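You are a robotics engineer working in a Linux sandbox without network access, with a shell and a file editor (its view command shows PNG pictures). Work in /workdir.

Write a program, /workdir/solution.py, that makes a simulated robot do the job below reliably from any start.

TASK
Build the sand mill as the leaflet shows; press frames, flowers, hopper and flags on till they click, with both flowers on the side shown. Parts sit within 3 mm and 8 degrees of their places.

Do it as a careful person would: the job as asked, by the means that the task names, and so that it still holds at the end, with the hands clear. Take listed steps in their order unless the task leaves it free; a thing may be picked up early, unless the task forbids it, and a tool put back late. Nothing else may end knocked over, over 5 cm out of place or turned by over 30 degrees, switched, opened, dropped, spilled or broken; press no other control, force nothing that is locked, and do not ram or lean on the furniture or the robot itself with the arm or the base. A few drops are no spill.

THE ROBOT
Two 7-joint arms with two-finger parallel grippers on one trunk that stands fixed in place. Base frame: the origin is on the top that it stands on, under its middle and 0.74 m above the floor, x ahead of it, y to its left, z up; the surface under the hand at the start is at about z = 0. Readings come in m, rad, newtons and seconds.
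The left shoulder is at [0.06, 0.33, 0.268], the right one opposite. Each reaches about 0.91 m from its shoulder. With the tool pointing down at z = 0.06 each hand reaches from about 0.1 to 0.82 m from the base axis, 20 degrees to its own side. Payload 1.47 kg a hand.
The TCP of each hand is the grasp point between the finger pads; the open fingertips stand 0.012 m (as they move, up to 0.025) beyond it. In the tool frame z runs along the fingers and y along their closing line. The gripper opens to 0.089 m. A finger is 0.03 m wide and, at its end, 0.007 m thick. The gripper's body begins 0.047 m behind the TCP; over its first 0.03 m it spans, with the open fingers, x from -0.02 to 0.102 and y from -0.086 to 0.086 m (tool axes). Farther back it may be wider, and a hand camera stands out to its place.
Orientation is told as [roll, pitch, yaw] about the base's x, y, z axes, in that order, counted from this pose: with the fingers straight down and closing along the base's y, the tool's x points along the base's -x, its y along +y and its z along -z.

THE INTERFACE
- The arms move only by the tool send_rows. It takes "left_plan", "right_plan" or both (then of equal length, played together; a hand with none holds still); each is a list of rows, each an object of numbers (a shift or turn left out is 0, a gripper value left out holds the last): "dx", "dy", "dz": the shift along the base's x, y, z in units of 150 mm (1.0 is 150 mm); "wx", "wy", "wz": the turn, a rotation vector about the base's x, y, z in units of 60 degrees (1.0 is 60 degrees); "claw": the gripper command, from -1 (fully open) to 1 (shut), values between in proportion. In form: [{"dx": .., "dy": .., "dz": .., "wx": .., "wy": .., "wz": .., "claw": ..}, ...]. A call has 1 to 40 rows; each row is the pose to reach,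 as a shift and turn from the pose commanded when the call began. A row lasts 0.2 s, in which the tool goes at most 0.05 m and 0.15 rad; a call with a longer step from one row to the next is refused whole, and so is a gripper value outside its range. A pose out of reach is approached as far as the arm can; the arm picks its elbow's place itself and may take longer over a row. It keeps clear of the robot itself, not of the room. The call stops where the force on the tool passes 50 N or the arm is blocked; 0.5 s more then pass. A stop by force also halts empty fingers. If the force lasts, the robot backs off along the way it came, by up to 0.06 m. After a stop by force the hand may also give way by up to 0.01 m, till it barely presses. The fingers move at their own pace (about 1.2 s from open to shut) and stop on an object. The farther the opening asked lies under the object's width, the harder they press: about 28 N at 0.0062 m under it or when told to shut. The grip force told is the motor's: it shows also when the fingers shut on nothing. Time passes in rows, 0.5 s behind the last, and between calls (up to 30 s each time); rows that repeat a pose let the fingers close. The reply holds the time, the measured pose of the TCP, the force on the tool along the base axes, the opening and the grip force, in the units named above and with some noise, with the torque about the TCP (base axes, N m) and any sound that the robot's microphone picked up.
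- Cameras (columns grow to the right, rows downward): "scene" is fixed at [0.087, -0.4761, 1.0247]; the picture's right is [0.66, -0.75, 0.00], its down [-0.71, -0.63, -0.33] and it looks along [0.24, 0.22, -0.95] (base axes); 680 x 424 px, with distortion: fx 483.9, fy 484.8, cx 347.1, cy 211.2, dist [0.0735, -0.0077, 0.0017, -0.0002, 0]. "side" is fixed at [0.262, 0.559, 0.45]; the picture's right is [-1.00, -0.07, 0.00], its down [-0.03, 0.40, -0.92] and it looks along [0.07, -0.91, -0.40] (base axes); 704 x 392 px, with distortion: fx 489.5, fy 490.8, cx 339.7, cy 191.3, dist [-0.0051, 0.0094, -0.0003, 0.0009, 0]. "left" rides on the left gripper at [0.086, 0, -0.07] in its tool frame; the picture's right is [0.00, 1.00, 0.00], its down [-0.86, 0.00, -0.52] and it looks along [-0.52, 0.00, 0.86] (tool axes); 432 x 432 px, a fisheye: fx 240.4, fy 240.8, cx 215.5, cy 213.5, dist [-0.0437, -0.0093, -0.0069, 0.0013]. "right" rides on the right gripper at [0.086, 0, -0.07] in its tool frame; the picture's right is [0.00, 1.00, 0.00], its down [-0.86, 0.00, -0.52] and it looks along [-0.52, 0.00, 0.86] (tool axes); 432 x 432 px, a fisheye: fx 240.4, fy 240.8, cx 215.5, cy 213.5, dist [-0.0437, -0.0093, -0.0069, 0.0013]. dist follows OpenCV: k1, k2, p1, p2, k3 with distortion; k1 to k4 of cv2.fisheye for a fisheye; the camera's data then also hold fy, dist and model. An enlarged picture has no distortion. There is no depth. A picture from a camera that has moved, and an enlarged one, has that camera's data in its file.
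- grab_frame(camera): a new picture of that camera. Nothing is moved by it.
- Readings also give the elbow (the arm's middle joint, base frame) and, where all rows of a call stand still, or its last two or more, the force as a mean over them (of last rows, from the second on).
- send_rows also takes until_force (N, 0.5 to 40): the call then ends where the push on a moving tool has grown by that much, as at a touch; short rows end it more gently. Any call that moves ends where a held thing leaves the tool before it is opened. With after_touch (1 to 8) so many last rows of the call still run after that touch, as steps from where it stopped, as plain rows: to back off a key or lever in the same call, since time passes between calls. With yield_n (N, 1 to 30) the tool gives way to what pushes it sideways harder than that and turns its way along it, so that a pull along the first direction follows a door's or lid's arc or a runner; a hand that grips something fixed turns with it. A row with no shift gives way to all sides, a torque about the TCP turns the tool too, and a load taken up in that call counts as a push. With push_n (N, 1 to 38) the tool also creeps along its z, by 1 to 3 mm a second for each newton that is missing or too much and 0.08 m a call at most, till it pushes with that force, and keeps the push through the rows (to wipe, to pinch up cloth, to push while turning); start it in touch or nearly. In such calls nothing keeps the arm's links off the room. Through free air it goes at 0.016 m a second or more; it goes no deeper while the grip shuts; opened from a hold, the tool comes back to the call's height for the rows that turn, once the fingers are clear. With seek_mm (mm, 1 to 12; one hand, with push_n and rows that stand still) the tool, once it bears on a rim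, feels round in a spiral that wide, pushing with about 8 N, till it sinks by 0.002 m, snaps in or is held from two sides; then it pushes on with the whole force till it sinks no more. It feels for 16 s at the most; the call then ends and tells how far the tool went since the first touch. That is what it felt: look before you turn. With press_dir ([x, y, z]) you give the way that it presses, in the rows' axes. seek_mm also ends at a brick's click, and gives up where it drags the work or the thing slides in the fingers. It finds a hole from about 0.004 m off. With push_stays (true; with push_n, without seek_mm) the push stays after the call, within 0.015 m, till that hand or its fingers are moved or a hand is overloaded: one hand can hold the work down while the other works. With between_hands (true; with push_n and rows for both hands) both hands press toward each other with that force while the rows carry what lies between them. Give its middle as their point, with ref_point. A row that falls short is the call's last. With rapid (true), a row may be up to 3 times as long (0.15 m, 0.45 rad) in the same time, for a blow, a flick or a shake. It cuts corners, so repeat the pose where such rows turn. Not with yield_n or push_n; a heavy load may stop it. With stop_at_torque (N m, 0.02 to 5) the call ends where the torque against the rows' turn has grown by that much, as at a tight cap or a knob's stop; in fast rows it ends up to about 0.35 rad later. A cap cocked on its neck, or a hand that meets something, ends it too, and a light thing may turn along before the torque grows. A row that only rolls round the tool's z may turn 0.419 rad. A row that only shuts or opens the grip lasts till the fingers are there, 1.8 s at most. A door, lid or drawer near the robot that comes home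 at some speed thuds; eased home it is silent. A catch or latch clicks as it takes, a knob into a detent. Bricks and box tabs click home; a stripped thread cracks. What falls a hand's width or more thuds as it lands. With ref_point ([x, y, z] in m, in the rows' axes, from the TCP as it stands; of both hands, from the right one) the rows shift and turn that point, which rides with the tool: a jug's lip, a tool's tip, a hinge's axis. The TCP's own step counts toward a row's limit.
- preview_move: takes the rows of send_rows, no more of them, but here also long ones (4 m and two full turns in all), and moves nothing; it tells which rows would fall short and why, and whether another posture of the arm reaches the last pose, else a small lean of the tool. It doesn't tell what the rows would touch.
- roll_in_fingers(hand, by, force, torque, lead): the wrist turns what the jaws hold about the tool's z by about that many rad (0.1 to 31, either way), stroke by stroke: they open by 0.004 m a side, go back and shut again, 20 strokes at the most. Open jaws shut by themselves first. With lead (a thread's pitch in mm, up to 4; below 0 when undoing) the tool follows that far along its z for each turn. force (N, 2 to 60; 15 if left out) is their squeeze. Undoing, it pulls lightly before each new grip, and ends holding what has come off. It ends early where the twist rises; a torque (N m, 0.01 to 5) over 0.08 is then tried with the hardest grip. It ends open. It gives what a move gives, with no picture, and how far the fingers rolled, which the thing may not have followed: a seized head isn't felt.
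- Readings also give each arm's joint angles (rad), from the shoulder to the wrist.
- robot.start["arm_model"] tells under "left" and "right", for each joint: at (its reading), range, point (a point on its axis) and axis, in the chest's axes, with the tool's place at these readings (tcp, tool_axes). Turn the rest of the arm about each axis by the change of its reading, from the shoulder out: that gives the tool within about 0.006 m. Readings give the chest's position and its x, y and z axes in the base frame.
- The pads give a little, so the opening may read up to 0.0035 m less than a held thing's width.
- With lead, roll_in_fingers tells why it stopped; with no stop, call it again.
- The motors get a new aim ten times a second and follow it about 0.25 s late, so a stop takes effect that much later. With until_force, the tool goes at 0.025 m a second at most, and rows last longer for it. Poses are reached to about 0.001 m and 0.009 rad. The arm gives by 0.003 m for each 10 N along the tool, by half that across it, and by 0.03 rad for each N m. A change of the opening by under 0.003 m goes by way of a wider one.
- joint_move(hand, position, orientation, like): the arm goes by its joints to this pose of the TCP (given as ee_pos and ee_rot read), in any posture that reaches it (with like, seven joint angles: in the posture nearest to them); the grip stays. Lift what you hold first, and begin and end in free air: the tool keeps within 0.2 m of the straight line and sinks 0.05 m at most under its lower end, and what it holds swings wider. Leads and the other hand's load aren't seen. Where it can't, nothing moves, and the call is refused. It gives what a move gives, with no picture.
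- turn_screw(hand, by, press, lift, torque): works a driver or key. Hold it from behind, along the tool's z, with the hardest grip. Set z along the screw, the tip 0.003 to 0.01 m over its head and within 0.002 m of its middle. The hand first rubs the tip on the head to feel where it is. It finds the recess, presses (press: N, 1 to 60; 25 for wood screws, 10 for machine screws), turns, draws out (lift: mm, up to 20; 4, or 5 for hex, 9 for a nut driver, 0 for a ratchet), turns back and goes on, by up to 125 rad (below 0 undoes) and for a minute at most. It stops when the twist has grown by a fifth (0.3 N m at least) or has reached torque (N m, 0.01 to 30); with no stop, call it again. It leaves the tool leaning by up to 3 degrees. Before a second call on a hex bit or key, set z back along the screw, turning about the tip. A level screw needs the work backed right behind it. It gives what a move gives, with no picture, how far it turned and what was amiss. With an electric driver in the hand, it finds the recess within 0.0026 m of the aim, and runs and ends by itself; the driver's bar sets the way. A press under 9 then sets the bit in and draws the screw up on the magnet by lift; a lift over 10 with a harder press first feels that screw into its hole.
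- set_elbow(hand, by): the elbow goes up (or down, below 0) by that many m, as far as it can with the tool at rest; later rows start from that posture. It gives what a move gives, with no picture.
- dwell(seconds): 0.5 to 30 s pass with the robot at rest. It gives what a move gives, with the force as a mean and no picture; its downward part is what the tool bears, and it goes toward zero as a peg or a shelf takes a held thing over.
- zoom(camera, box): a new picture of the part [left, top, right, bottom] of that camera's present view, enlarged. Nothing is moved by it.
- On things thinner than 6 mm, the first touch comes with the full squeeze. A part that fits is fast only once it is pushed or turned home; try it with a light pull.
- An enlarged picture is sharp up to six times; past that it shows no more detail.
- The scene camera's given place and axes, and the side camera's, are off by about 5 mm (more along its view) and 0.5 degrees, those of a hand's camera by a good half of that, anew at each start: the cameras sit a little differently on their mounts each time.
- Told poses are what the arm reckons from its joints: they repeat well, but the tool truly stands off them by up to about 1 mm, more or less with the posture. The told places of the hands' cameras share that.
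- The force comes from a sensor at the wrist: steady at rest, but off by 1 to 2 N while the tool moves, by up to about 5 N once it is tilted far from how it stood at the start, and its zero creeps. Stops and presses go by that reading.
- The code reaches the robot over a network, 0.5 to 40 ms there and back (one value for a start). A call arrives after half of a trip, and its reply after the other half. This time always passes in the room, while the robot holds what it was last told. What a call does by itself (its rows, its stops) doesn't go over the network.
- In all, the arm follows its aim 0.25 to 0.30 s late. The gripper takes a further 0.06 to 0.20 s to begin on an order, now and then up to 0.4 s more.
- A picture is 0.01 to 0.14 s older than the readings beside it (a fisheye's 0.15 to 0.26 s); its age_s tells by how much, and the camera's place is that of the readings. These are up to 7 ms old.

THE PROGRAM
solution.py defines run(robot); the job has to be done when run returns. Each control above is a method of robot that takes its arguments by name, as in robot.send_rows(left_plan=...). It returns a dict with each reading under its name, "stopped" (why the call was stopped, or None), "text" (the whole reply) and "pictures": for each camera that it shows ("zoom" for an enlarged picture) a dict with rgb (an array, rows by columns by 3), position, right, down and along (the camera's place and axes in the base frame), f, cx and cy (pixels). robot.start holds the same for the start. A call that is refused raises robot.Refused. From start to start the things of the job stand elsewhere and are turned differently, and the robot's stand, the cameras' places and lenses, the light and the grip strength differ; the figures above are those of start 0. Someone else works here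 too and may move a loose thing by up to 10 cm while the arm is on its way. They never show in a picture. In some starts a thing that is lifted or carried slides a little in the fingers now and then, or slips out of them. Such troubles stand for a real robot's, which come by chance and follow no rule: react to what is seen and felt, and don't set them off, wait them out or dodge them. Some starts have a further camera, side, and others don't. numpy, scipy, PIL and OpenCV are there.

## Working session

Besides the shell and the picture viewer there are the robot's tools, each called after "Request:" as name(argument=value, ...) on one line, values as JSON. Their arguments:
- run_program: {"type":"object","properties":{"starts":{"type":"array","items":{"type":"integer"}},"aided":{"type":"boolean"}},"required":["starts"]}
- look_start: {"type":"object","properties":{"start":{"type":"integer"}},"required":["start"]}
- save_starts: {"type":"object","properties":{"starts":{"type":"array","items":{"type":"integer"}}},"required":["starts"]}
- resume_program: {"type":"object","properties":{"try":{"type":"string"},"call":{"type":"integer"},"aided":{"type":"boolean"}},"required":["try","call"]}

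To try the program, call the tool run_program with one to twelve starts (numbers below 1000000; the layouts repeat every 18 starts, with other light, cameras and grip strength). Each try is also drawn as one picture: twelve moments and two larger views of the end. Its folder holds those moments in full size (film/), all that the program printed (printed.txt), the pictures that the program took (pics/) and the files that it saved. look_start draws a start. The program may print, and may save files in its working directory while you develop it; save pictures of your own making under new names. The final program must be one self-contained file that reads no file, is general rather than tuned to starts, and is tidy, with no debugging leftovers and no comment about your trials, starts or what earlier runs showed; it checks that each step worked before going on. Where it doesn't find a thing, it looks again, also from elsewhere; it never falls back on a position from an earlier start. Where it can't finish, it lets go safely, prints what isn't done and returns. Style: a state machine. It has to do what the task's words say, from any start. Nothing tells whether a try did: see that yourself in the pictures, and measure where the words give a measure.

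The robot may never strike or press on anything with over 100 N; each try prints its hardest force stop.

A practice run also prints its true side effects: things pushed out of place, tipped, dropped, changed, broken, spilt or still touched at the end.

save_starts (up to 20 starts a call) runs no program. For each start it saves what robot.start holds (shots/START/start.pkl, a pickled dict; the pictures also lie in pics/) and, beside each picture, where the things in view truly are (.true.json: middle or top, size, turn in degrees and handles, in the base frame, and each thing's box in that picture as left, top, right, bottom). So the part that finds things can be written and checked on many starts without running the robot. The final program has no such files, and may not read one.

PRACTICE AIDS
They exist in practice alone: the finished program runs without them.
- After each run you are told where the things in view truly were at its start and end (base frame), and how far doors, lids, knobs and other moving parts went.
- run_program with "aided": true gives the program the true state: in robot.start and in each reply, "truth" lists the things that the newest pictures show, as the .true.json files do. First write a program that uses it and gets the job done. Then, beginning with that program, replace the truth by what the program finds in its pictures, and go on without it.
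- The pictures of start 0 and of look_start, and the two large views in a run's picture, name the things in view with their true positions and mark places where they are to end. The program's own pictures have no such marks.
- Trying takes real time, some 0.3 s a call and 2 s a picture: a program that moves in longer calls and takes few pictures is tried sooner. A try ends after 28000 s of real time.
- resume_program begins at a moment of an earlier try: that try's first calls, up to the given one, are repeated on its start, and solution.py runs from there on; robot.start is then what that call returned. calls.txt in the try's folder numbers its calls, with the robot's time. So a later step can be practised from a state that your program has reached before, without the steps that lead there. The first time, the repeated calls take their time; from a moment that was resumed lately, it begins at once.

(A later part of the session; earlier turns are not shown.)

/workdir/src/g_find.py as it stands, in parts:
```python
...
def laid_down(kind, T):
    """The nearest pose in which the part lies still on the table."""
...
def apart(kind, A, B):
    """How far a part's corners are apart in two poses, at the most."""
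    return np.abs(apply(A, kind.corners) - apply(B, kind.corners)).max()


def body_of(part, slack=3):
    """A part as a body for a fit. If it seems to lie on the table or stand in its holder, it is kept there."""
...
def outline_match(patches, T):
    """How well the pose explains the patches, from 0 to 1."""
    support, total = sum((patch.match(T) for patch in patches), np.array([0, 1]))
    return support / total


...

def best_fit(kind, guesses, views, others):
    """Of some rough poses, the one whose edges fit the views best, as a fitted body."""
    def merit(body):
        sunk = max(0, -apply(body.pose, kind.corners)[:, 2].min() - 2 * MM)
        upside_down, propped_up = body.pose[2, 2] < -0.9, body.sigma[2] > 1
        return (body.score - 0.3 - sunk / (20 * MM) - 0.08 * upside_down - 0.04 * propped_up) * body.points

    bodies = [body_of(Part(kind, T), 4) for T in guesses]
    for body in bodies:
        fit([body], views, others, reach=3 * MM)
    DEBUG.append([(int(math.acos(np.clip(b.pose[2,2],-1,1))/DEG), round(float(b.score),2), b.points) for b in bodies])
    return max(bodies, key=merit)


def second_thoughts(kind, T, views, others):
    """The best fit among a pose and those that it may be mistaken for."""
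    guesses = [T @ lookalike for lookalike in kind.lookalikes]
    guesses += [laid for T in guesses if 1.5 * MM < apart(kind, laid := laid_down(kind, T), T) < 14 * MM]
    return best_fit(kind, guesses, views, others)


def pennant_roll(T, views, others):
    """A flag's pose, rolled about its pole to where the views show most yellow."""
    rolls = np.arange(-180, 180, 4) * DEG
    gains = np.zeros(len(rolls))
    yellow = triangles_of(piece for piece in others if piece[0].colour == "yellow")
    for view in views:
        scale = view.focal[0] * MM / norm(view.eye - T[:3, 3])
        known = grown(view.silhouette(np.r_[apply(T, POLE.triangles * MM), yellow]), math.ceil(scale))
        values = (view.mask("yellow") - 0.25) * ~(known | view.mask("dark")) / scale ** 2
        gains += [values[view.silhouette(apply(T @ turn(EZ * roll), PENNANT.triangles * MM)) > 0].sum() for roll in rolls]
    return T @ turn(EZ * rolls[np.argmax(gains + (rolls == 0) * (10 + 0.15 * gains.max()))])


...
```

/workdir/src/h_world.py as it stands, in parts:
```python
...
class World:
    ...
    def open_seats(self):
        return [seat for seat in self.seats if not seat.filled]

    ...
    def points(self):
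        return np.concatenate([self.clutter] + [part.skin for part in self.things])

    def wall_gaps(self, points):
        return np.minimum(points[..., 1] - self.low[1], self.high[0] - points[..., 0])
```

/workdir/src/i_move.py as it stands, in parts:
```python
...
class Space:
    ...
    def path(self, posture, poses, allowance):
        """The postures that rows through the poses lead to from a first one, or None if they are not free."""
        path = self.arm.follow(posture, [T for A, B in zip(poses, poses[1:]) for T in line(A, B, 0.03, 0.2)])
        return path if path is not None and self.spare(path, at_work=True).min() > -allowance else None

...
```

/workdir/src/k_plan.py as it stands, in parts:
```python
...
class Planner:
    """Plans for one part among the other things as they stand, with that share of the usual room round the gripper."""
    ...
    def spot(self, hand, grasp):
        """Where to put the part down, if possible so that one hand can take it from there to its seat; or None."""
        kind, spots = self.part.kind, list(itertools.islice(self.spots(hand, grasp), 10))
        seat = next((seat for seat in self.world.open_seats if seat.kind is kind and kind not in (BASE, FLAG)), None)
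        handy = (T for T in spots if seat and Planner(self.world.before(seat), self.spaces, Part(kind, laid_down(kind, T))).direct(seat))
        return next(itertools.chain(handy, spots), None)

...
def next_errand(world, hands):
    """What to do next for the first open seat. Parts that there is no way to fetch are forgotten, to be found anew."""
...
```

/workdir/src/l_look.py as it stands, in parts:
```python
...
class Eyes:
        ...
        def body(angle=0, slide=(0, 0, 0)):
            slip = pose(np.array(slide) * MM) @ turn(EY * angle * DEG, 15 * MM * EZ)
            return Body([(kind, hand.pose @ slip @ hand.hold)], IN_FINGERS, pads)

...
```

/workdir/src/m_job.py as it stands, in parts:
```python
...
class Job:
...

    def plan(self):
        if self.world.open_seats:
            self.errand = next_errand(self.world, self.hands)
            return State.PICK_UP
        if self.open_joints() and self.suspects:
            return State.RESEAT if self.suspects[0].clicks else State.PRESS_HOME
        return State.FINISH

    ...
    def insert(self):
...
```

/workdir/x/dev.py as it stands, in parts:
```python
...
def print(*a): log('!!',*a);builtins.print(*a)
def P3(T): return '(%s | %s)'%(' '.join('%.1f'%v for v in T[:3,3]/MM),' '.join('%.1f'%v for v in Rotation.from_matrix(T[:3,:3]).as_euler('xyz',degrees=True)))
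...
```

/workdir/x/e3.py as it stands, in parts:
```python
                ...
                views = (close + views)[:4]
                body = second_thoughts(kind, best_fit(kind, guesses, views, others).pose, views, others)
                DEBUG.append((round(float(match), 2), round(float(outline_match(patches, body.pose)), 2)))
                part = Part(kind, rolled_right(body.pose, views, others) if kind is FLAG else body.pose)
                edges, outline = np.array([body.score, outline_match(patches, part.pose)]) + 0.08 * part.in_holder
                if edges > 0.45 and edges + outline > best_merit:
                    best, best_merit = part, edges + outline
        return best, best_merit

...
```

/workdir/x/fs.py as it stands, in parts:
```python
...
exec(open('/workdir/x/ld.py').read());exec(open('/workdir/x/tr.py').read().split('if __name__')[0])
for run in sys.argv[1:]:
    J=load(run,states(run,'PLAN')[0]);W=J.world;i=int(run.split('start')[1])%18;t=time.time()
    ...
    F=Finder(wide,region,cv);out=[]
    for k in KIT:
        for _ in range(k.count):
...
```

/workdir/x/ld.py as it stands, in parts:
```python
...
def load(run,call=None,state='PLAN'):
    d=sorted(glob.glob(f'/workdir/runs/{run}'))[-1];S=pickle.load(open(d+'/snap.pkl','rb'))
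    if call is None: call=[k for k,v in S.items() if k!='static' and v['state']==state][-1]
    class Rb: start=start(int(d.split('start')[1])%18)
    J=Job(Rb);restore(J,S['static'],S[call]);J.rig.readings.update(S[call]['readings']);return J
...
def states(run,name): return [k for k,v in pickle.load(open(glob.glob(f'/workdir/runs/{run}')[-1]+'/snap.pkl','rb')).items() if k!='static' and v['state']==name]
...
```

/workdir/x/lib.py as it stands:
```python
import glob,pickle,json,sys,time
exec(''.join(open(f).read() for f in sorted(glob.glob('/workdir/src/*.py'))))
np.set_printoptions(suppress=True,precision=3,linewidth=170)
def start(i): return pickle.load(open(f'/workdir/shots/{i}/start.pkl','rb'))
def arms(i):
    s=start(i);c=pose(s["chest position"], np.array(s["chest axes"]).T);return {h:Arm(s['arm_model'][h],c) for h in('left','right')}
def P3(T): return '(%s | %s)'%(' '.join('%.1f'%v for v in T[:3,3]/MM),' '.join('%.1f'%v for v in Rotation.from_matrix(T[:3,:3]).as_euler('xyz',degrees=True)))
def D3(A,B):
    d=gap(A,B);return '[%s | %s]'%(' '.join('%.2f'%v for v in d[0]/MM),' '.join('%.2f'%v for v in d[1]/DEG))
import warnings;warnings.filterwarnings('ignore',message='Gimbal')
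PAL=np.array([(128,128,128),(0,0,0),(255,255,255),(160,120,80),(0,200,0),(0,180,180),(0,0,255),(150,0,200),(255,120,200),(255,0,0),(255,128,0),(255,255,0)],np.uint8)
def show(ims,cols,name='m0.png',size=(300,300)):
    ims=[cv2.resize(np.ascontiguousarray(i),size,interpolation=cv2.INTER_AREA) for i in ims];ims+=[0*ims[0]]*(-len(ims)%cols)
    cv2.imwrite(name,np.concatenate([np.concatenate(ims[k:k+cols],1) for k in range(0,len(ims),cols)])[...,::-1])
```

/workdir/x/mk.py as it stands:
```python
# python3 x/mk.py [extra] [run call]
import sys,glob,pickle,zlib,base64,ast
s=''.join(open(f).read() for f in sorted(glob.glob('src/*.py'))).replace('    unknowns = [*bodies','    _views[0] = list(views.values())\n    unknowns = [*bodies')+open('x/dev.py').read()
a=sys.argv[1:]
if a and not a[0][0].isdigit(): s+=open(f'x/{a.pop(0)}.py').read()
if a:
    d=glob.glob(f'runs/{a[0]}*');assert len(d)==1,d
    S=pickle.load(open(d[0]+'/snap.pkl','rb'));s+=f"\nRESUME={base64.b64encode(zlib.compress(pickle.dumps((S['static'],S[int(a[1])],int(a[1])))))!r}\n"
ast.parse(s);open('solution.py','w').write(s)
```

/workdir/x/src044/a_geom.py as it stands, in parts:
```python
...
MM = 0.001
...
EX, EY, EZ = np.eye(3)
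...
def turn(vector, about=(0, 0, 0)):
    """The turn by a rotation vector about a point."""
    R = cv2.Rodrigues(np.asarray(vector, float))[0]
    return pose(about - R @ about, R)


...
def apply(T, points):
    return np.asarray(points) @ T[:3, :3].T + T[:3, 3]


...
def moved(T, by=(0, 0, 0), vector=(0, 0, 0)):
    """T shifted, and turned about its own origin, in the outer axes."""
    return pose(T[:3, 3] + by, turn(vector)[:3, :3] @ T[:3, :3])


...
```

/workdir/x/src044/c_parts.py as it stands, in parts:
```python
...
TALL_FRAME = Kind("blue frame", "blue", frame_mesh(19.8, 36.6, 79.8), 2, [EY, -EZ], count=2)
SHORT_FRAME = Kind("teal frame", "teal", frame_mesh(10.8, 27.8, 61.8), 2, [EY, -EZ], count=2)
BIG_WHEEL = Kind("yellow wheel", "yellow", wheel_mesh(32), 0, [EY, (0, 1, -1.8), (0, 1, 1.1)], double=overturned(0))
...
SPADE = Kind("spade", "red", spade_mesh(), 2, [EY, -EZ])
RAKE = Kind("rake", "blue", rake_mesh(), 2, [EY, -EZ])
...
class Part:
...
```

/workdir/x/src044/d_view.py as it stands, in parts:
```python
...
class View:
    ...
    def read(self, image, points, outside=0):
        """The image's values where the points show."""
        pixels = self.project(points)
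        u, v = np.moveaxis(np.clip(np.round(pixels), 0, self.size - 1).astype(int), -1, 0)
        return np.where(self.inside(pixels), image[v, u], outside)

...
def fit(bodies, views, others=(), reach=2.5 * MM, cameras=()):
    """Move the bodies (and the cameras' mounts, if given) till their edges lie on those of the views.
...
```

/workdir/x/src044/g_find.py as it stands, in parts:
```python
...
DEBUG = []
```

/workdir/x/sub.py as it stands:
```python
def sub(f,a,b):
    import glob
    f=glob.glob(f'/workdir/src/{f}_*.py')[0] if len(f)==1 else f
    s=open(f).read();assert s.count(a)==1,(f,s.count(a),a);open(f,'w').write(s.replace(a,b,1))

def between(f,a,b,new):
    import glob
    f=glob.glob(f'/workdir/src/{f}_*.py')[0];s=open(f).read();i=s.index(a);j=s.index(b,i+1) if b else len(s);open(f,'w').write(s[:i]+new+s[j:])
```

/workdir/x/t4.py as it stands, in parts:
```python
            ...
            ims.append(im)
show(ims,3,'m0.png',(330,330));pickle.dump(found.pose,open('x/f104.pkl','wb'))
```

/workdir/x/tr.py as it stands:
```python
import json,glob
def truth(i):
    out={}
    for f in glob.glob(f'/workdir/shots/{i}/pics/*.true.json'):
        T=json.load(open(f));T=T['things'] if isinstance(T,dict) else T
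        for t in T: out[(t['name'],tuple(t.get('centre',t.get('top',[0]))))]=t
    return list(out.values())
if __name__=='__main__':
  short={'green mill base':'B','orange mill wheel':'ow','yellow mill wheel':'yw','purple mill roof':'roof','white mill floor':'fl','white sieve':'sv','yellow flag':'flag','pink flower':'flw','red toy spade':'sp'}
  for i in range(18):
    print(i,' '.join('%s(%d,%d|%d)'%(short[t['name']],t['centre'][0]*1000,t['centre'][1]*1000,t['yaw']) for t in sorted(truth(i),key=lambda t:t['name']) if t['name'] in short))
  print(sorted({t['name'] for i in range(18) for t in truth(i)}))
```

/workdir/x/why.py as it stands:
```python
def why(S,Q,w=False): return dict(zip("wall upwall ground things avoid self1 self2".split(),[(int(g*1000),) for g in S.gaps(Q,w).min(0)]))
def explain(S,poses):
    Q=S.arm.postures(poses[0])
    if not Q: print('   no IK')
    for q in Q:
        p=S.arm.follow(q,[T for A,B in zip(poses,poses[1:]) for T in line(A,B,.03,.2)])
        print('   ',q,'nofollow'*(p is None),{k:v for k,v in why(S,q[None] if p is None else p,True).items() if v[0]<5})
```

View /workdir/m0.png

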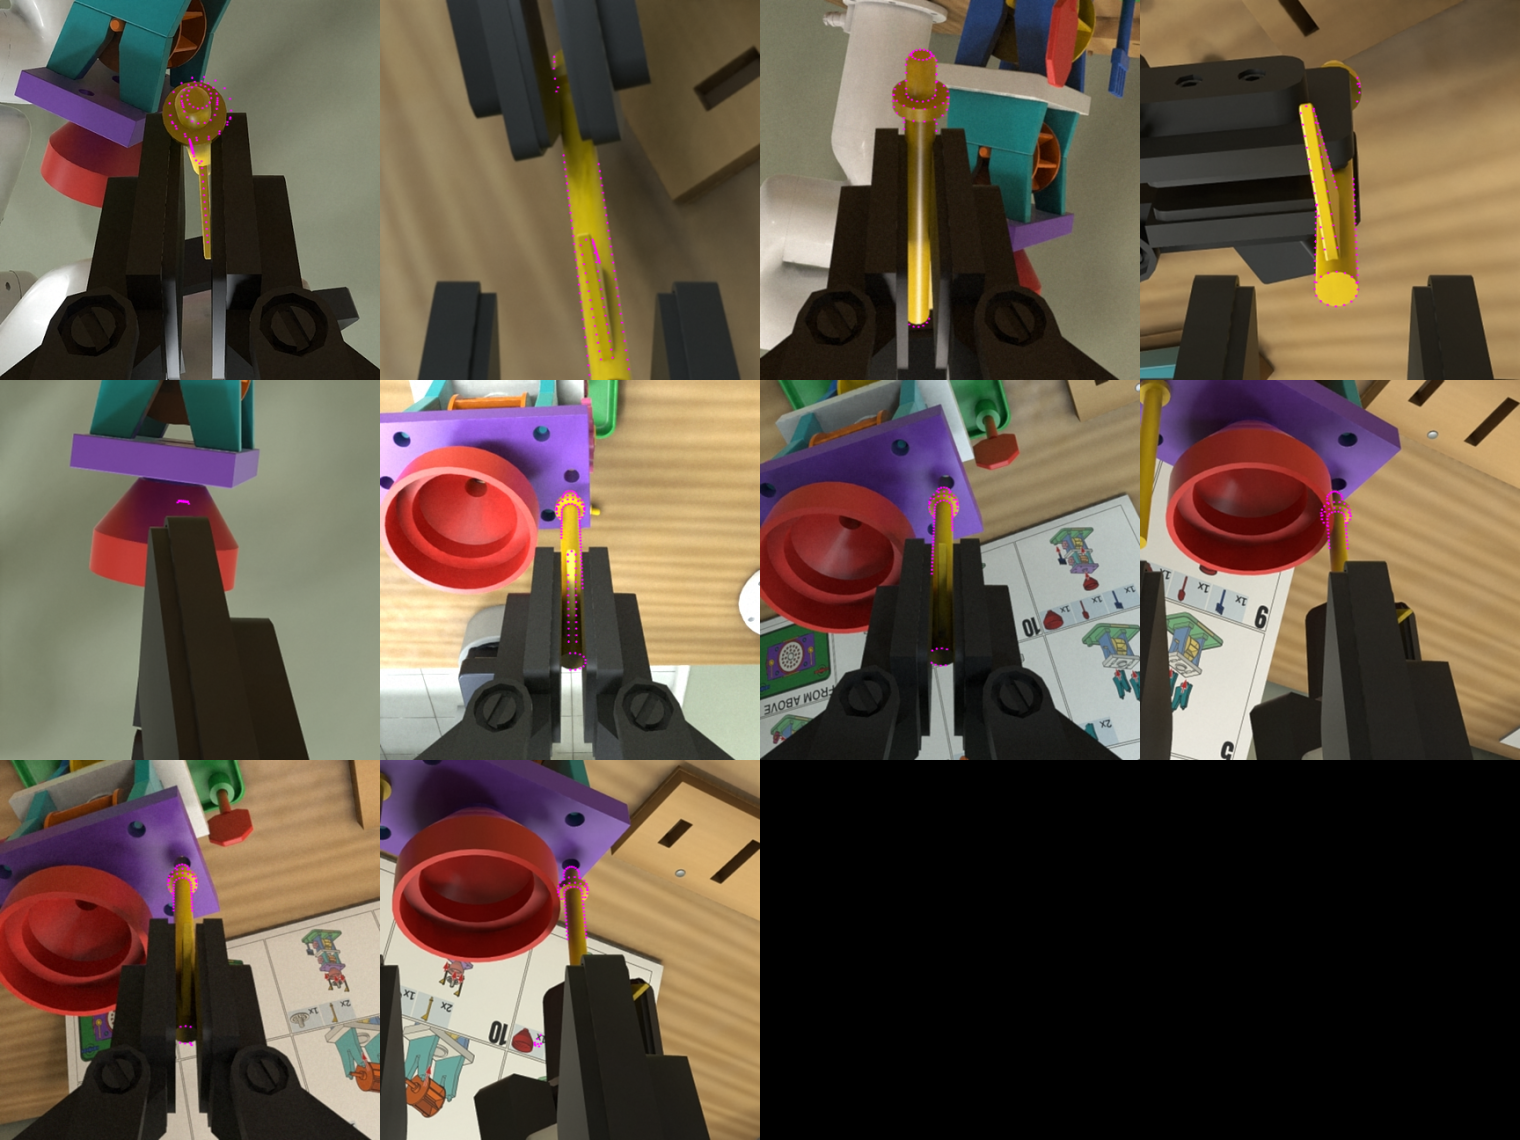

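```bash
cd /workdir && cat > x/e4.py <<'EOF'
import sys;sys.path.insert(0,'x')
from sub import *
sub('g','''def best_fit(kind, guesses, views, others):
    """Of some rough poses, the one whose edges fit the views best, as a fitted body."""''','''def best_fit(kind, guesses, views, others, patches=()):
    """Of some rough poses, the one whose edges fit the views best and that explains the patches, as a fitted body."""''')
sub('g','''        return (body.score - 0.3 - sunk / (20 * MM) - 0.08 * upside_down - 0.04 * propped_up) * body.points
''','''        edges = (body.score - 0.3 - sunk / (20 * MM) - 0.08 * upside_down - 0.04 * propped_up) * body.points
        return edges * (0.1 + outline_match(patches, body.pose))
''')
sub('g','best_fit(kind, guesses, views, others).pose, views, others)','best_fit(kind, guesses, views, others, patches).pose, views, others)')
sub('x/t4.py',"show(ims,3,'m0.png',(330,330));","")
EOF
python3 x/e4.py; export OMP_NUM_THREADS=1; (timeout 500 python3 x/t4.py | cut -c1-50; timeout 400 python3 x/fs.py 044_start91 044_start92 044_start93 044_start94 044_start95 ) > /tmp/a.txt 2>&1 & timeout 500 python3 x/fs.py 044_start97 044_start99 044_start100 044_start102 044_start103 044_start104 044_start105 > /tmp/b.txt 2>&1; wait; cut -c1-330 /tmp/a.txt /tmp/b.txt
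```

```text
(350.5 192.6 43.8 | -178.2 -85.2 177.7) [[(5, 0.28
(350.9 192.9 41.5 | 178.2 84.4 -3.0) [[(6, 0.37, 1
(350.3 191.1 42.4 | 156.6 85.7 -24.6) [[(3, 0.37, 
   rake [-1.  -1.2  0. ] (391.5 -378.4 4.1 | -3.4 -0.5 100.1) [[(3, 0.61, 1063), (3, 0.61, 1074), (2, 0.61, 1046), (74, 0.21, 840)], [(3, 0.61, 1053), (3, 0.61, 1053)], (0.57, 0.54)]
   flag [-1.9  0.9 -3.4] (181.4 -210.6 2.8 | -44.2 76.3 -41.5) [[(81, 0.69, 662), (83, 0.66, 677), (80, 0.73, 652), (85, 0.73, 506)], [(80, 0.74, 641), (91, 0.71, 474)], (0.8, 0.94)]
044_start91 base 0.8 roof 1.2 floo 1.2 yell 1.9 oran 1.4 blue 0.7 blue 1.5 teal 1.1 teal 1.0 siev 1.0 flow 1.3 flow 0.9 spad 0.5 rake 1.6 flag 2.2 flag 4.0 21s
044_start92 base 0.8 roof 1.0 floo 1.4 yell 2.7 oran 1.8 blue 2.1 blue 2.4 teal 1.4 teal 1.6 siev 1.2 flow 0.9 flow 1.1 spad 0.2 rake 1.2 flag 1.4 flag 2.0 29s
044_start93 MISSING rake [[(14, 0.25, 640), (21, 0.34, 520), (1, 0.3, 801), (89, 0.22, 797)], [(1, 0.3, 807), (1, 0.3, 807)], (0.43, 0.21), [(3, 0.52, 1062), (3, 0.49, 942), (3, 0.52, 1048), (98, 0.18, 419)], [(3, 0.51, 1082), (3, 0.51, 1082)], (0.42, 0.39)]
   flag [-2.2  1.6 -1.7] (237.7 -245.7 5.7 | -100.4 80.9 -45.0) [[(86, 0.65, 707), (83, 0.7, 675), (100, 0.63, 703), (91, 0.62, 549)], [(79, 0.71, 668), (91, 0.67, 658)], (0.82, 0.88)]
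   flag [ 0.4  0.  -4.2] (285.4 -164.5 5.7 | -93.3 58.9 -81.1) [[(88, 0.65, 751), (83, 0.66, 750), (90, 0.58, 735), (94, 0.57, 657), (86, 0.72, 654)], [(92, 0.72, 684), (91, 0.71, 684)], (0.8, 0.82)]
044_start93 base 0.9 roof 0.9 floo 1.7 yell 1.2 oran 1.1 blue 1.0 blue 0.7 teal 1.2 teal 0.7 siev 0.8 flow 1.0 flow 1.0 spad 0.3 flag 3.2 flag 4.3 32s
   flag [  2.8   2.3 -19.9] (201.5 -547.7 5.6 | -91.5 -2.3 154.7) [[(91, 0.67, 699), (91, 0.67, 702), (93, 0.75, 714), (91, 0.62, 694), (92, 0.63, 695)], [(91, 0.67, 699)], (0.88, 0.88)]
044_start94 base 0.3 roof 1.0 floo 0.4 yell 1.0 oran 1.3 blue 0.8 blue 0.6 teal 0.9 teal 1.5 siev 0.3 flow 1.2 flow 0.8 spad 0.8 rake 1.6 flag 1.8 flag 20.3 22s
   rake [-0.3 -1.1 -0. ] (393.2 -378.3 4.1 | -4.7 -0.1 101.7) [[(4, 0.51, 1033), (4, 0.51, 1010), (1, 0.49, 1005), (96, 0.28, 871)], [(4, 0.51, 1033), (4, 0.51, 1033)], (0.62, 0.46)]
044_start95 base 1.4 roof 1.0 floo 1.3 yell 1.3 oran 1.7 blue 2.3 blue 1.1 teal 1.3 teal 1.1 siev 1.9 flow 0.8 flow 1.1 spad 1.4 rake 1.2 flag 2.4 flag 2.2 23s
   flag [ 0.8  0.3 -7.3] (322.9 -194.6 5.8 | -146.9 88.0 -162.4) [[(83, 0.73, 663), (76, 0.71, 717), (95, 0.69, 757), (85, 0.65, 674)], [(80, 0.74, 659), (91, 0.69, 691)], (0.87, 0.87)]
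044_start97 base 1.9 roof 1.9 floo 1.0 yell 2.9 oran 1.9 blue 2.3 blue 2.5 teal 1.9 teal 2.0 siev 2.4 flow 1.2 flow 1.5 spad 1.2 rake 1.1 flag 7.3 flag 1.8 29s
044_start99 base 1.2 roof 0.2 floo 0.5 yell 0.8 oran 1.1 blue 1.1 blue 0.7 teal 1.0 teal 0.6 siev 0.3 flow 1.0 flow 1.1 spad 1.2 rake 1.8 flag 0.7 flag 1.9 23s
044_start100 MISSING rake [[(1, 0.55, 1071), (0, 0.53, 932), (2, 0.51, 942), (91, 0.17, 981)], [(1, 0.55, 1071), (1, 0.55, 1071)], (0.46, 0.39), [(1, 0.34, 688), (0, 0.33, 672), (1, 0.3, 575), (121, 0.26, 719)], [(0, 0.34, 677), (0, 0.34, 677)], (0.45, 0.29)]
044_start100 base 1.1 roof 1.3 floo 1.1 yell 1.1 oran 1.2 blue 1.0 blue 0.9 teal 1.3 teal 0.9 siev 1.7 flow 0.6 flow 0.9 spad 0.5 flag 2.0 flag 2.9 25s
044_start102 base 0.9 roof 0.5 floo 1.3 yell 1.3 oran 1.8 blue 2.3 blue 2.0 teal 2.3 teal 1.4 siev 0.9 flow 1.8 flow 2.0 spad 2.9 rake 2.8 flag 0.7 flag 0.4 24s
044_start103 MISSING rake [[(1, 0.54, 903), (0, 0.51, 898), (1, 0.54, 914), (62, 0.47, 744)], [(3, 0.55, 898), (3, 0.55, 898)], (0.44, 0.37)]
044_start103 base 0.6 roof 1.2 floo 1.0 yell 0.9 oran 1.0 blue 0.7 blue 0.6 teal 1.1 teal 1.0 siev 0.7 flow 0.6 flow 0.8 spad 0.5 flag 2.1 flag 1.2 22s
   blue frame [ 0.9  2.4 -0.5] (346.7 194.4 16.1 | 2.9 -1.1 -2.7) [[(3, 0.65, 1530), (2, 0.65, 1537), (1, 0.59, 1504), (105, 0.46, 1203)], [(3, 0.65, 1530), (3, 0.65, 1530)], (0.82, 0.81)]
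   flag [ 2.9 -3.3 -7.4] (499.1 -351.1 5.8 | -97.3 76.4 -58.8) [[(104, 0.68, 687), (102, 0.69, 658), (87, 0.59, 614), (100, 0.56, 468)], [(104, 0.71, 684), (91, 0.79, 464)], (0.91, 0.89)]
044_start104 base 1.1 roof 1.9 floo 2.0 yell 1.7 oran 1.3 blue 1.5 blue 2.6 teal 1.8 teal 1.1 siev 1.3 flow 0.8 flow 1.3 spad 1.7 rake 1.6 flag 2.3 flag 8.6 30s
   yellow wheel [1.3 6.7 1. ] (214.8 57.4 36.1 | -137.7 1.7 -71.3) [[(88, 0.73, 1337), (97, 0.49, 1348), (89, 0.45, 1342), (137, 0.48, 1287), (29, 0.47, 1238)], [(137, 0.48, 1290), (48, 0.48, 1299), (29, 0.41, 1301)], (0.94, 0.85)]
   flag [-0.1  0.5 -3.8] (276.9 -272.7 14.8 | -82.3 72.5 -21.3) [[(94, 0.72, 333), (94, 0.7, 449), (86, 0.58, 664), (89, 0.6, 652)], [(87, 0.61, 679), (91, 0.54, 118)], (0.92, 0.73)]
044_start105 base 0.8 roof 1.2 floo 1.3 yell 6.9 oran 1.0 blue 1.7 blue 1.1 teal 1.0 teal 1.0 siev 0.7 flow 1.1 flow 1.1 spad 0.7 rake 1.5 flag 3.9 flag 1.6 25s
```

```bash
cd /workdir && for s in 93 100 103 91 95; do grep -m1 "FIND rake" runs/044_start$s/out.txt | cut -c1-250; done; grep -m1 "FIND yellow" runs/044_start105/out.txt; grep -m2 "fit.* yellow" runs/044_start105/out.txt; sed 's/for k in KIT:/for k in [BASE,ROOF,FLOOR,BIG_WHEEL]:/' x/fs.py > /tmp/fs2.py; python3 - <<'EOF'
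s=open('/tmp/fs2.py').read()
s=s.replace("for run in sys.argv[1:]:","""_bf=best_fit
def best_fit(kind,guesses,views,others,patches=()):
    if kind is BIG_WHEEL:
        for T in guesses:
            b=body_of(Part(kind,T),4);fit([b],views,others,reach=.003);print(P3(T),P3(b.pose),b.score,b.sigma,apply(b.pose,kind.corners)[:,2].min(),outline_match(patches,b.pose))
    return _bf(kind,guesses,views,others,patches)
for run in sys.argv[1:]:""")
open('/tmp/fs2.py','w').write(s)
EOF
OMP_NUM_THREADS=1 python3 /tmp/fs2.py 044_start105
```

```text
  FIND rake (340.9 -377.0 4.0 | -1.9 -0.3 94.8) [[(1, 0.59, 1050), (2, 0.59, 1049), (0, 0.59, 1063)], [(1, 0.59, 1060), (1, 0.59, 1048)], (0.47, 0.44), [(0, 0.29, 801), (13, 0.27, 613), (1, 0.3, 691)], [(1, 0.3, 598), (1, 0.3, 598)], (0.46, 0.22)]
  FIND rake (288.9 -378.3 4.0 | 2.3 0.5 82.4) [[(18, 0.23, 789), (9, 0.18, 804), (0, 0.23, 827)], [(0, 0.25, 794), (0, 0.25, 794)], (0.7, 0.33), [(0, 0.29, 671), (78, 0.28, 805), (0, 0.27, 676)], [(0, 0.29, 677), (0, 0.29, 677)], (0.5, 0.36), [(2, 0.
  FIND rake (391.4 -727.7 4.0 | -3.1 0.2 100.8) [[(3, 0.54, 1066), (0, 0.54, 1108), (0, 0.56, 1088)], [(3, 0.54, 1066), (3, 0.54, 1066)], (0.54, 0.4)]
  FIND rake (390.6 -377.9 4.1 | -3.6 0.3 100.9) [[(0, 0.58, 1082), (3, 0.55, 1078), (0, 0.58, 1080)], [(3, 0.57, 1078), (3, 0.57, 1078)], (0.63, 0.48)]
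  FIND rake (392.1 -377.3 4.0 | -4.0 0.2 100.3) [[(4, 0.51, 1022), (0, 0.55, 999), (0, 0.55, 999)], [(3, 0.51, 1021), (3, 0.51, 1021)], (0.62, 0.5)]
  FIND yellow wheel (217.7 58.3 31.7 | -90.0 -4.0 174.3) [[(89, 0.73, 1081), (81, 0.41, 1139), (91, 0.43, 922)], [(89, 0.73, 1081), (90, 0.66, 1081)], (0.95, 0.95)]
  fit11 yellow wheel s 0.81 c 0.99 n 570 v2 (217.3 57.0 31.5 | -90.0 -4.0 174.2) moved [-0.4 -1.3 -0.4 | -0.0 0.0 -0.1]
  fit12 yellow wheel s 0.78 c 0.95 n 466 v2 (318.5 -94.7 120.4 | -90.5 -3.6 -179.6) moved [-0.6 -0.1 -1.1 | 0.3 -0.3 -0.1]
(216.7 57.1 35.1 | -90.5 0.4 172.7) (217.7 58.1 31.8 | -90.0 0.4 174.8) 0.6927353884800799 (4, 4, 0.2, 0.1, 0.1, 4) -0.00023698521183831284 0.9567522390576424
(216.8 57.1 32.3 | -90.0 5.4 -9.2) (217.9 57.9 31.6 | -90.0 5.4 -4.7) 0.6183842377387081 (4, 4, 0.2, 0.1, 0.1, 4) -0.0002137833534940764 0.9243893403393887
(217.8 55.8 35.7 | -90.8 -0.3 117.7) (217.3 54.1 29.7 | -82.0 -0.3 117.9) 0.49284327923916316 (4, 4, 4, 4, 4, 4) -0.004668055354694684 0.8886476918804097
(217.9 56.7 38.9 | -133.6 -5.9 7.8) (216.9 52.3 34.9 | -130.1 -6.6 6.7) 0.488665749757494 (4, 4, 4, 4, 4, 4) -0.001839660310977334 0.8715665224618736
(217.4 56.0 32.4 | -29.3 0.2 101.6) (213.6 57.7 32.4 | -29.0 0.2 107.3) 0.4056455695756411 (4, 4, 0.2, 0.1, 0.1, 4) -1.008942148832126e-05 0.8173350256296442
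(217.7 58.1 31.8 | -90.0 0.4 174.8) (217.7 58.2 31.8 | -90.0 0.4 174.9) 0.6930295474940323 (4, 4, 0.2, 0.1, 0.1, 4) -0.00023665840190185278 0.0
(217.7 58.1 31.8 | 90.0 0.4 174.8) (218.0 57.9 31.8 | 90.0 0.4 175.6) 0.6115630505944861 (4, 4, 0.2, 0.1, 0.1, 4) -0.00020649294973553584 0.0
044_start105 base 0.8 roof 1.2 floo 1.3 yell 1.1 6s
```

```bash
cd /workdir && cat > x/e5.py <<'EOF'
import sys;sys.path.insert(0,'x')
from sub import *
between('g','''    bodies = [body_of(Part(kind, T), 4) for T in guesses]''','    DEBUG.append([(int','''    def fitted(T):
        body = body_of(Part(kind, T), 4)
        fit([body], views, others, reach=3 * MM)
        return body

    bodies = [fitted(T) for T in guesses]
    bodies += [fitted(laid) for body in bodies
               if body.sigma[2] > 1 and apart(kind, laid := laid_down(kind, body.pose), body.pose) < 14 * MM]
''')
between('g','    guesses = [T @ lookalike for','def pennant_roll','''    return best_fit(kind, [T @ lookalike for lookalike in kind.lookalikes], views, others)


''')
sub('g','''                edges, outline = np.array([body.score, outline_match(patches, part.pose)]) + 0.08 * part.in_holder
                if edges > 0.45 and edges + outline > best_merit:
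                    best, best_merit = part, edges + outline
''','''                hard_to_see = 0.16 * part.in_holder + 0.15 * (kind is RAKE)
                merit = body.score + outline_match(patches, part.pose) + hard_to_see
                if body.score > 0.44 and merit > best_merit:
                    best, best_merit = part, merit
''')
EOF
python3 x/e5.py; export OMP_NUM_THREADS=1; (timeout 500 python3 x/t4.py | cut -c1-50; timeout 400 python3 x/fs.py 044_start91 044_start92 044_start93 044_start94 044_start95 044_start104 ) > /tmp/a.txt 2>&1 & timeout 500 python3 x/fs.py 044_start97 044_start99 044_start100 044_start102 044_start103  044_start105 > /tmp/b.txt 2>&1; wait; grep -hv "^   flag" /tmp/a.txt /tmp/b.txt | cut -c1-200
```

```text
(350.5 192.6 43.8 | -178.2 -85.2 177.7) [[(5, 0.28
(350.9 192.9 41.5 | 178.2 84.4 -3.0) [[(6, 0.37, 1
(350.3 191.1 42.4 | 156.6 85.7 -24.6) [[(3, 0.37, 
   rake [-1.  -1.2  0. ] (391.5 -378.4 4.1 | -3.4 -0.4 100.3) [[(3, 0.5, 1051), (3, 0.62, 1025), (0, 0.56, 1070), (95, 0.21, 370)], [(3, 0.61, 1053)], (0.53, 0.53)]
044_start91 base 0.8 roof 1.2 floo 1.2 yell 1.9 oran 1.4 blue 0.7 blue 1.5 teal 1.1 teal 1.0 siev 1.0 flow 1.3 flow 0.9 spad 0.5 rake 1.6 flag 2.3 flag 4.3 22s
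044_start92 base 0.8 roof 1.0 floo 1.4 yell 2.6 oran 1.8 blue 2.1 blue 2.4 teal 1.4 teal 1.6 siev 1.2 flow 0.9 flow 1.1 spad 0.2 rake 1.1 flag 2.0 flag 1.5 22s
   rake [-0.7 -2.1 -0. ] (341.0 -378.4 4.0 | -2.5 -2.0 95.8) [[(22, 0.29, 508), (1, 0.38, 703), (13, 0.3, 564), (78, 0.26, 645)], [(0, 0.37, 714)], (0.42, 0.22), [(3, 0.52, 1051), (3, 0.53, 1044), (87
044_start93 base 0.9 roof 0.9 floo 1.7 yell 1.3 oran 1.1 blue 1.0 blue 0.7 teal 1.2 teal 0.7 siev 0.8 flow 1.0 flow 1.0 spad 0.3 rake 2.2 flag 4.3 flag 3.1 26s
044_start94 base 0.3 roof 1.0 floo 0.4 yell 1.0 oran 1.4 blue 0.8 blue 0.6 teal 0.9 teal 1.5 siev 0.3 flow 1.2 flow 0.8 spad 0.8 rake 1.6 flag 1.7 flag 4.3 21s
   rake [-0.3 -1.1 -0. ] (393.2 -378.3 4.1 | -4.7 -0.1 101.6) [[(4, 0.52, 1025), (3, 0.48, 1002), (2, 0.39, 1012), (109, 0.3, 895)], [(4, 0.51, 1033)], (0.59, 0.45)]
044_start95 base 1.4 roof 1.0 floo 1.3 yell 1.3 oran 1.7 blue 2.3 blue 1.1 teal 1.4 teal 1.1 siev 1.8 flow 0.8 flow 1.1 spad 1.4 rake 1.1 flag 2.4 flag 2.2 24s
   blue frame [ 0.9  2.4 -0.5] (346.8 194.4 16.1 | -3.0 1.1 177.3) [[(3, 0.65, 1530), (3, 0.65, 1531), (1, 0.6, 1491), (102, 0.43, 1256)], [(3, 0.65, 1530)], (0.83, 0.82)]
044_start104 base 1.1 roof 1.9 floo 2.0 yell 1.8 oran 1.4 blue 1.5 blue 2.7 teal 1.8 teal 1.1 siev 1.3 flow 0.8 flow 1.3 spad 1.0 rake 1.6 flag 2.2 flag 8.3 27s
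044_start97 base 1.9 roof 1.9 floo 1.0 yell 2.9 oran 1.9 blue 2.3 blue 2.5 teal 1.9 teal 2.0 siev 2.4 flow 1.2 flow 1.5 spad 1.2 rake 1.1 flag 6.6 flag 1.8 25s
044_start99 base 1.2 roof 0.2 floo 0.5 yell 0.8 oran 1.1 blue 1.1 blue 0.7 teal 1.0 teal 0.6 siev 0.3 flow 1.0 flow 1.1 spad 1.2 rake 1.8 flag 0.7 flag 1.3 22s
044_start100 base 1.1 roof 1.3 floo 1.1 yell 1.0 oran 1.2 blue 1.0 blue 0.9 teal 1.2 teal 0.9 siev 1.7 flow 0.6 flow 0.9 spad 0.5 rake 0.8 flag 2.0 flag 2.7 23s
044_start102 base 0.9 roof 0.5 floo 1.3 yell 1.4 oran 1.8 blue 2.3 blue 2.0 teal 2.3 teal 1.4 siev 0.9 flow 1.8 flow 2.0 spad 2.9 rake 2.9 flag 0.3 flag 0.7 20s
   rake [-0.4 -1.2 -0. ] (392.6 -728.8 4.1 | -3.9 0.1 99.3) [[(0, 0.38, 919), (1, 0.54, 903), (1, 0.5, 933), (102, 0.27, 819)], [(3, 0.55, 898)], (0.45, 0.37)]
044_start103 base 0.6 roof 1.2 floo 1.0 yell 0.9 oran 1.0 blue 0.7 blue 0.6 teal 1.0 teal 1.0 siev 0.7 flow 0.6 flow 0.8 spad 0.5 rake 1.2 flag 2.1 flag 1.2 25s
044_start105 base 0.8 roof 1.2 floo 1.3 yell 1.1 oran 1.0 blue 1.7 blue 1.1 teal 1.0 teal 1.0 siev 0.6 flow 1.1 flow 1.1 spad 0.7 rake 1.4 flag 4.2 flag 1.4 26s
```

```bash
cd /workdir && python3 - <<'EOF'
import sys;sys.path.insert(0,'x')
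from sub import *
sub('m','''    def plan(self):
''','''    def plan(self):
        self.world.tight = False
''')
EOF
cat > x/mc.py <<'EOF'
# Monte Carlo: a part lies in a random rest somewhere between its place and the mill; can the planner get it seated?
exec(open('/workdir/x/ld.py').read())
seed=int(sys.argv[1]);R=np.random.default_rng(seed);t0=time.time()
runs=[d.split('/')[-1] for d in sorted(glob.glob('/workdir/runs/044_start*')) if int(d.split('start')[1]) in(93,94,97,99,102,105)]
def case(i):
    R=np.random.default_rng(i);run=R.choice(runs);calls=states(run,'PLAN');call=int(R.choice(calls));J=load(run,call);W=J.world
    if not W.open_seats or not W.mill: return
    seat=W.open_seats[0];ps=[p for p in W.loose if p.kind is seat.kind]
    if not ps: return
    p=ps[0];k=p.kind;W.loose=[q for q in W.loose if q.kind is not k];tree=cKDTree(W.points()[:,:2])
    for _ in range(60):
        c=p.middle+(W.site[:3,3]-p.middle)*R.random()+R.normal(size=3)*.05;T=turn(EZ*R.uniform(0,6.3))@k.rests[R.integers(len(k.rests)) if k not in(TALL_FRAME,SHORT_FRAME,RAKE,SPADE) else 0]
        T=moved(T,np.r_[(c-apply(T,k.middle))[:2],-apply(T,k.corners)[:,2].min()]);s=apply(T,k.skin)
        if tree.query(s[:,:2])[0].min()>.003 and W.wall_gaps(s).min()>0: break
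    else: return
    W.loose.append(Part(k,T));return J,seat,f'{i} {run}:{call} {k.name} {P3(T)} site {W.site[:2,3].round(2)}'
def walk(J,seat):
    W=J.world;out=[]
    try:
        for n in range(6):
            t=time.time();e=next_errand(W,J.hands);out.append('%s:%s%s%s%s(%.0fs)'%(e.part.kind.name.split()[0],e.hand.name[0],'>HO'*e.handed_over,'' if e.seat else '>ASIDE','T'*W.tight,time.time()-t))
            if e.seat: break
            e.part.asides+=1;e.part.pose=laid_down(e.part.kind,Planner(W,J.hands,e.part).spot(e.hand,e.grasp))
        else: out.append('FAIL loop')
    except Trouble as x: out.append('FAIL %.0fs'%(time.time()-t))
    return out
if __name__=='__main__':
  for i in range(seed,seed+500):
    if time.time()-t0>float(sys.argv[2]): break
    c=case(i)
    if c: print(c[2],*walk(*c[:2]),flush=True)
EOF
export OMP_NUM_THREADS=1; timeout 400 python3 x/mc.py 0 100 > /tmp/a.txt 2>&1 & timeout 400 python3 x/pl.py 044_start105 > /tmp/b.txt 2>&1; wait; cat /tmp/a.txt /tmp/b.txt
```

```text
0 044_start99:471 spade (367.7 -232.3 3.8 | -90.0 0.0 -65.5) site [ 0.35 -0.06] spade:r>HO(3s)
1 044_start93:430 flower (277.6 -208.1 4.5 | -37.6 0.0 -165.7) site [ 0.32 -0.01] flower:r(1s)
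2 044_start99:193 teal frame (241.7 111.3 3.9 | -90.0 0.0 -21.7) site [ 0.35 -0.06] teal:r>HO(3s)
3 044_start97:111 blue frame (333.9 66.2 3.9 | -90.0 0.0 71.5) site [ 0.3  -0.04] blue:r>HOT(7s)
5 044_start97:670 spade (241.1 -196.3 3.8 | -90.0 0.0 -55.3) site [ 0.3  -0.04] spade:l>HO(3s)
6 044_start93:430 flower (130.3 -256.1 4.5 | -37.6 0.0 119.1) site [ 0.32 -0.01] FAIL 67s
7 044_start99:441 rake (344.0 -213.7 3.8 | -90.0 0.0 179.4) site [ 0.35 -0.06] rake:l>HO(3s)
8 044_start97:305 roof (232.3 -182.2 16.0 | 180.0 0.0 47.6) site [ 0.3  -0.04] roof:l>HO(4s)
9 044_start93:758 flag (375.7 -102.6 5.6 | 91.7 31.0 28.4) site [ 0.32 -0.01] flag:r>HO(1s)
11 044_start102:110 blue frame (393.0 2.7 3.9 | -90.0 0.0 68.6) site [ 0.34 -0.11] blue:l>HOT(6s)
044_start105 site (280.0 -96.6 0.0 | 0.0 0.0 -90.0) base (263.0 -96.6 0.0 | -0.0 -0.0 -18.5) 2s
  base:l(0°,0.2,1s)  blue:l(0°,0.1,3s)  blue:l(0°,0.1,1s)  yellow:r(0°,0.1,0s)  flag:l>ASIDE(19°,1.7,1s)  floor:l(0°,0.1,4s)  teal:l(0°,0.1,3s)  teal:l(0°,0.1,1s)  orange:r(15°,0.6,0s)  roof:r(0°,0.2,3s)  flower:r(30°,5.1,3s)  flower:l>ASIDE(29°,1.1,2s)  flower:r(20°,6.2,1s)  hopper:r(14°,3.2,9s)  rake:r(15°,1.9,2s)  spade:r(25°,2.3,1s)  flag:l>HO(1°,0.0,4s)  flag:l>ASIDE(1°,1.6,3s)  flag:r>HO(23°,1.5,2s)  sieve:l(0°,0.0,5s) 
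```

```bash
cd /workdir && python3 x/mk.py && cp solution.py x/sol047.py && rm -rf x/src047 && cp -r src x/src047
export OMP_NUM_THREADS=1; nohup nice -n 19 timeout 1700 python3 x/mc.py 12 1500 > /tmp/mc1.txt 2>&1 &
```

```text
(no output)
```

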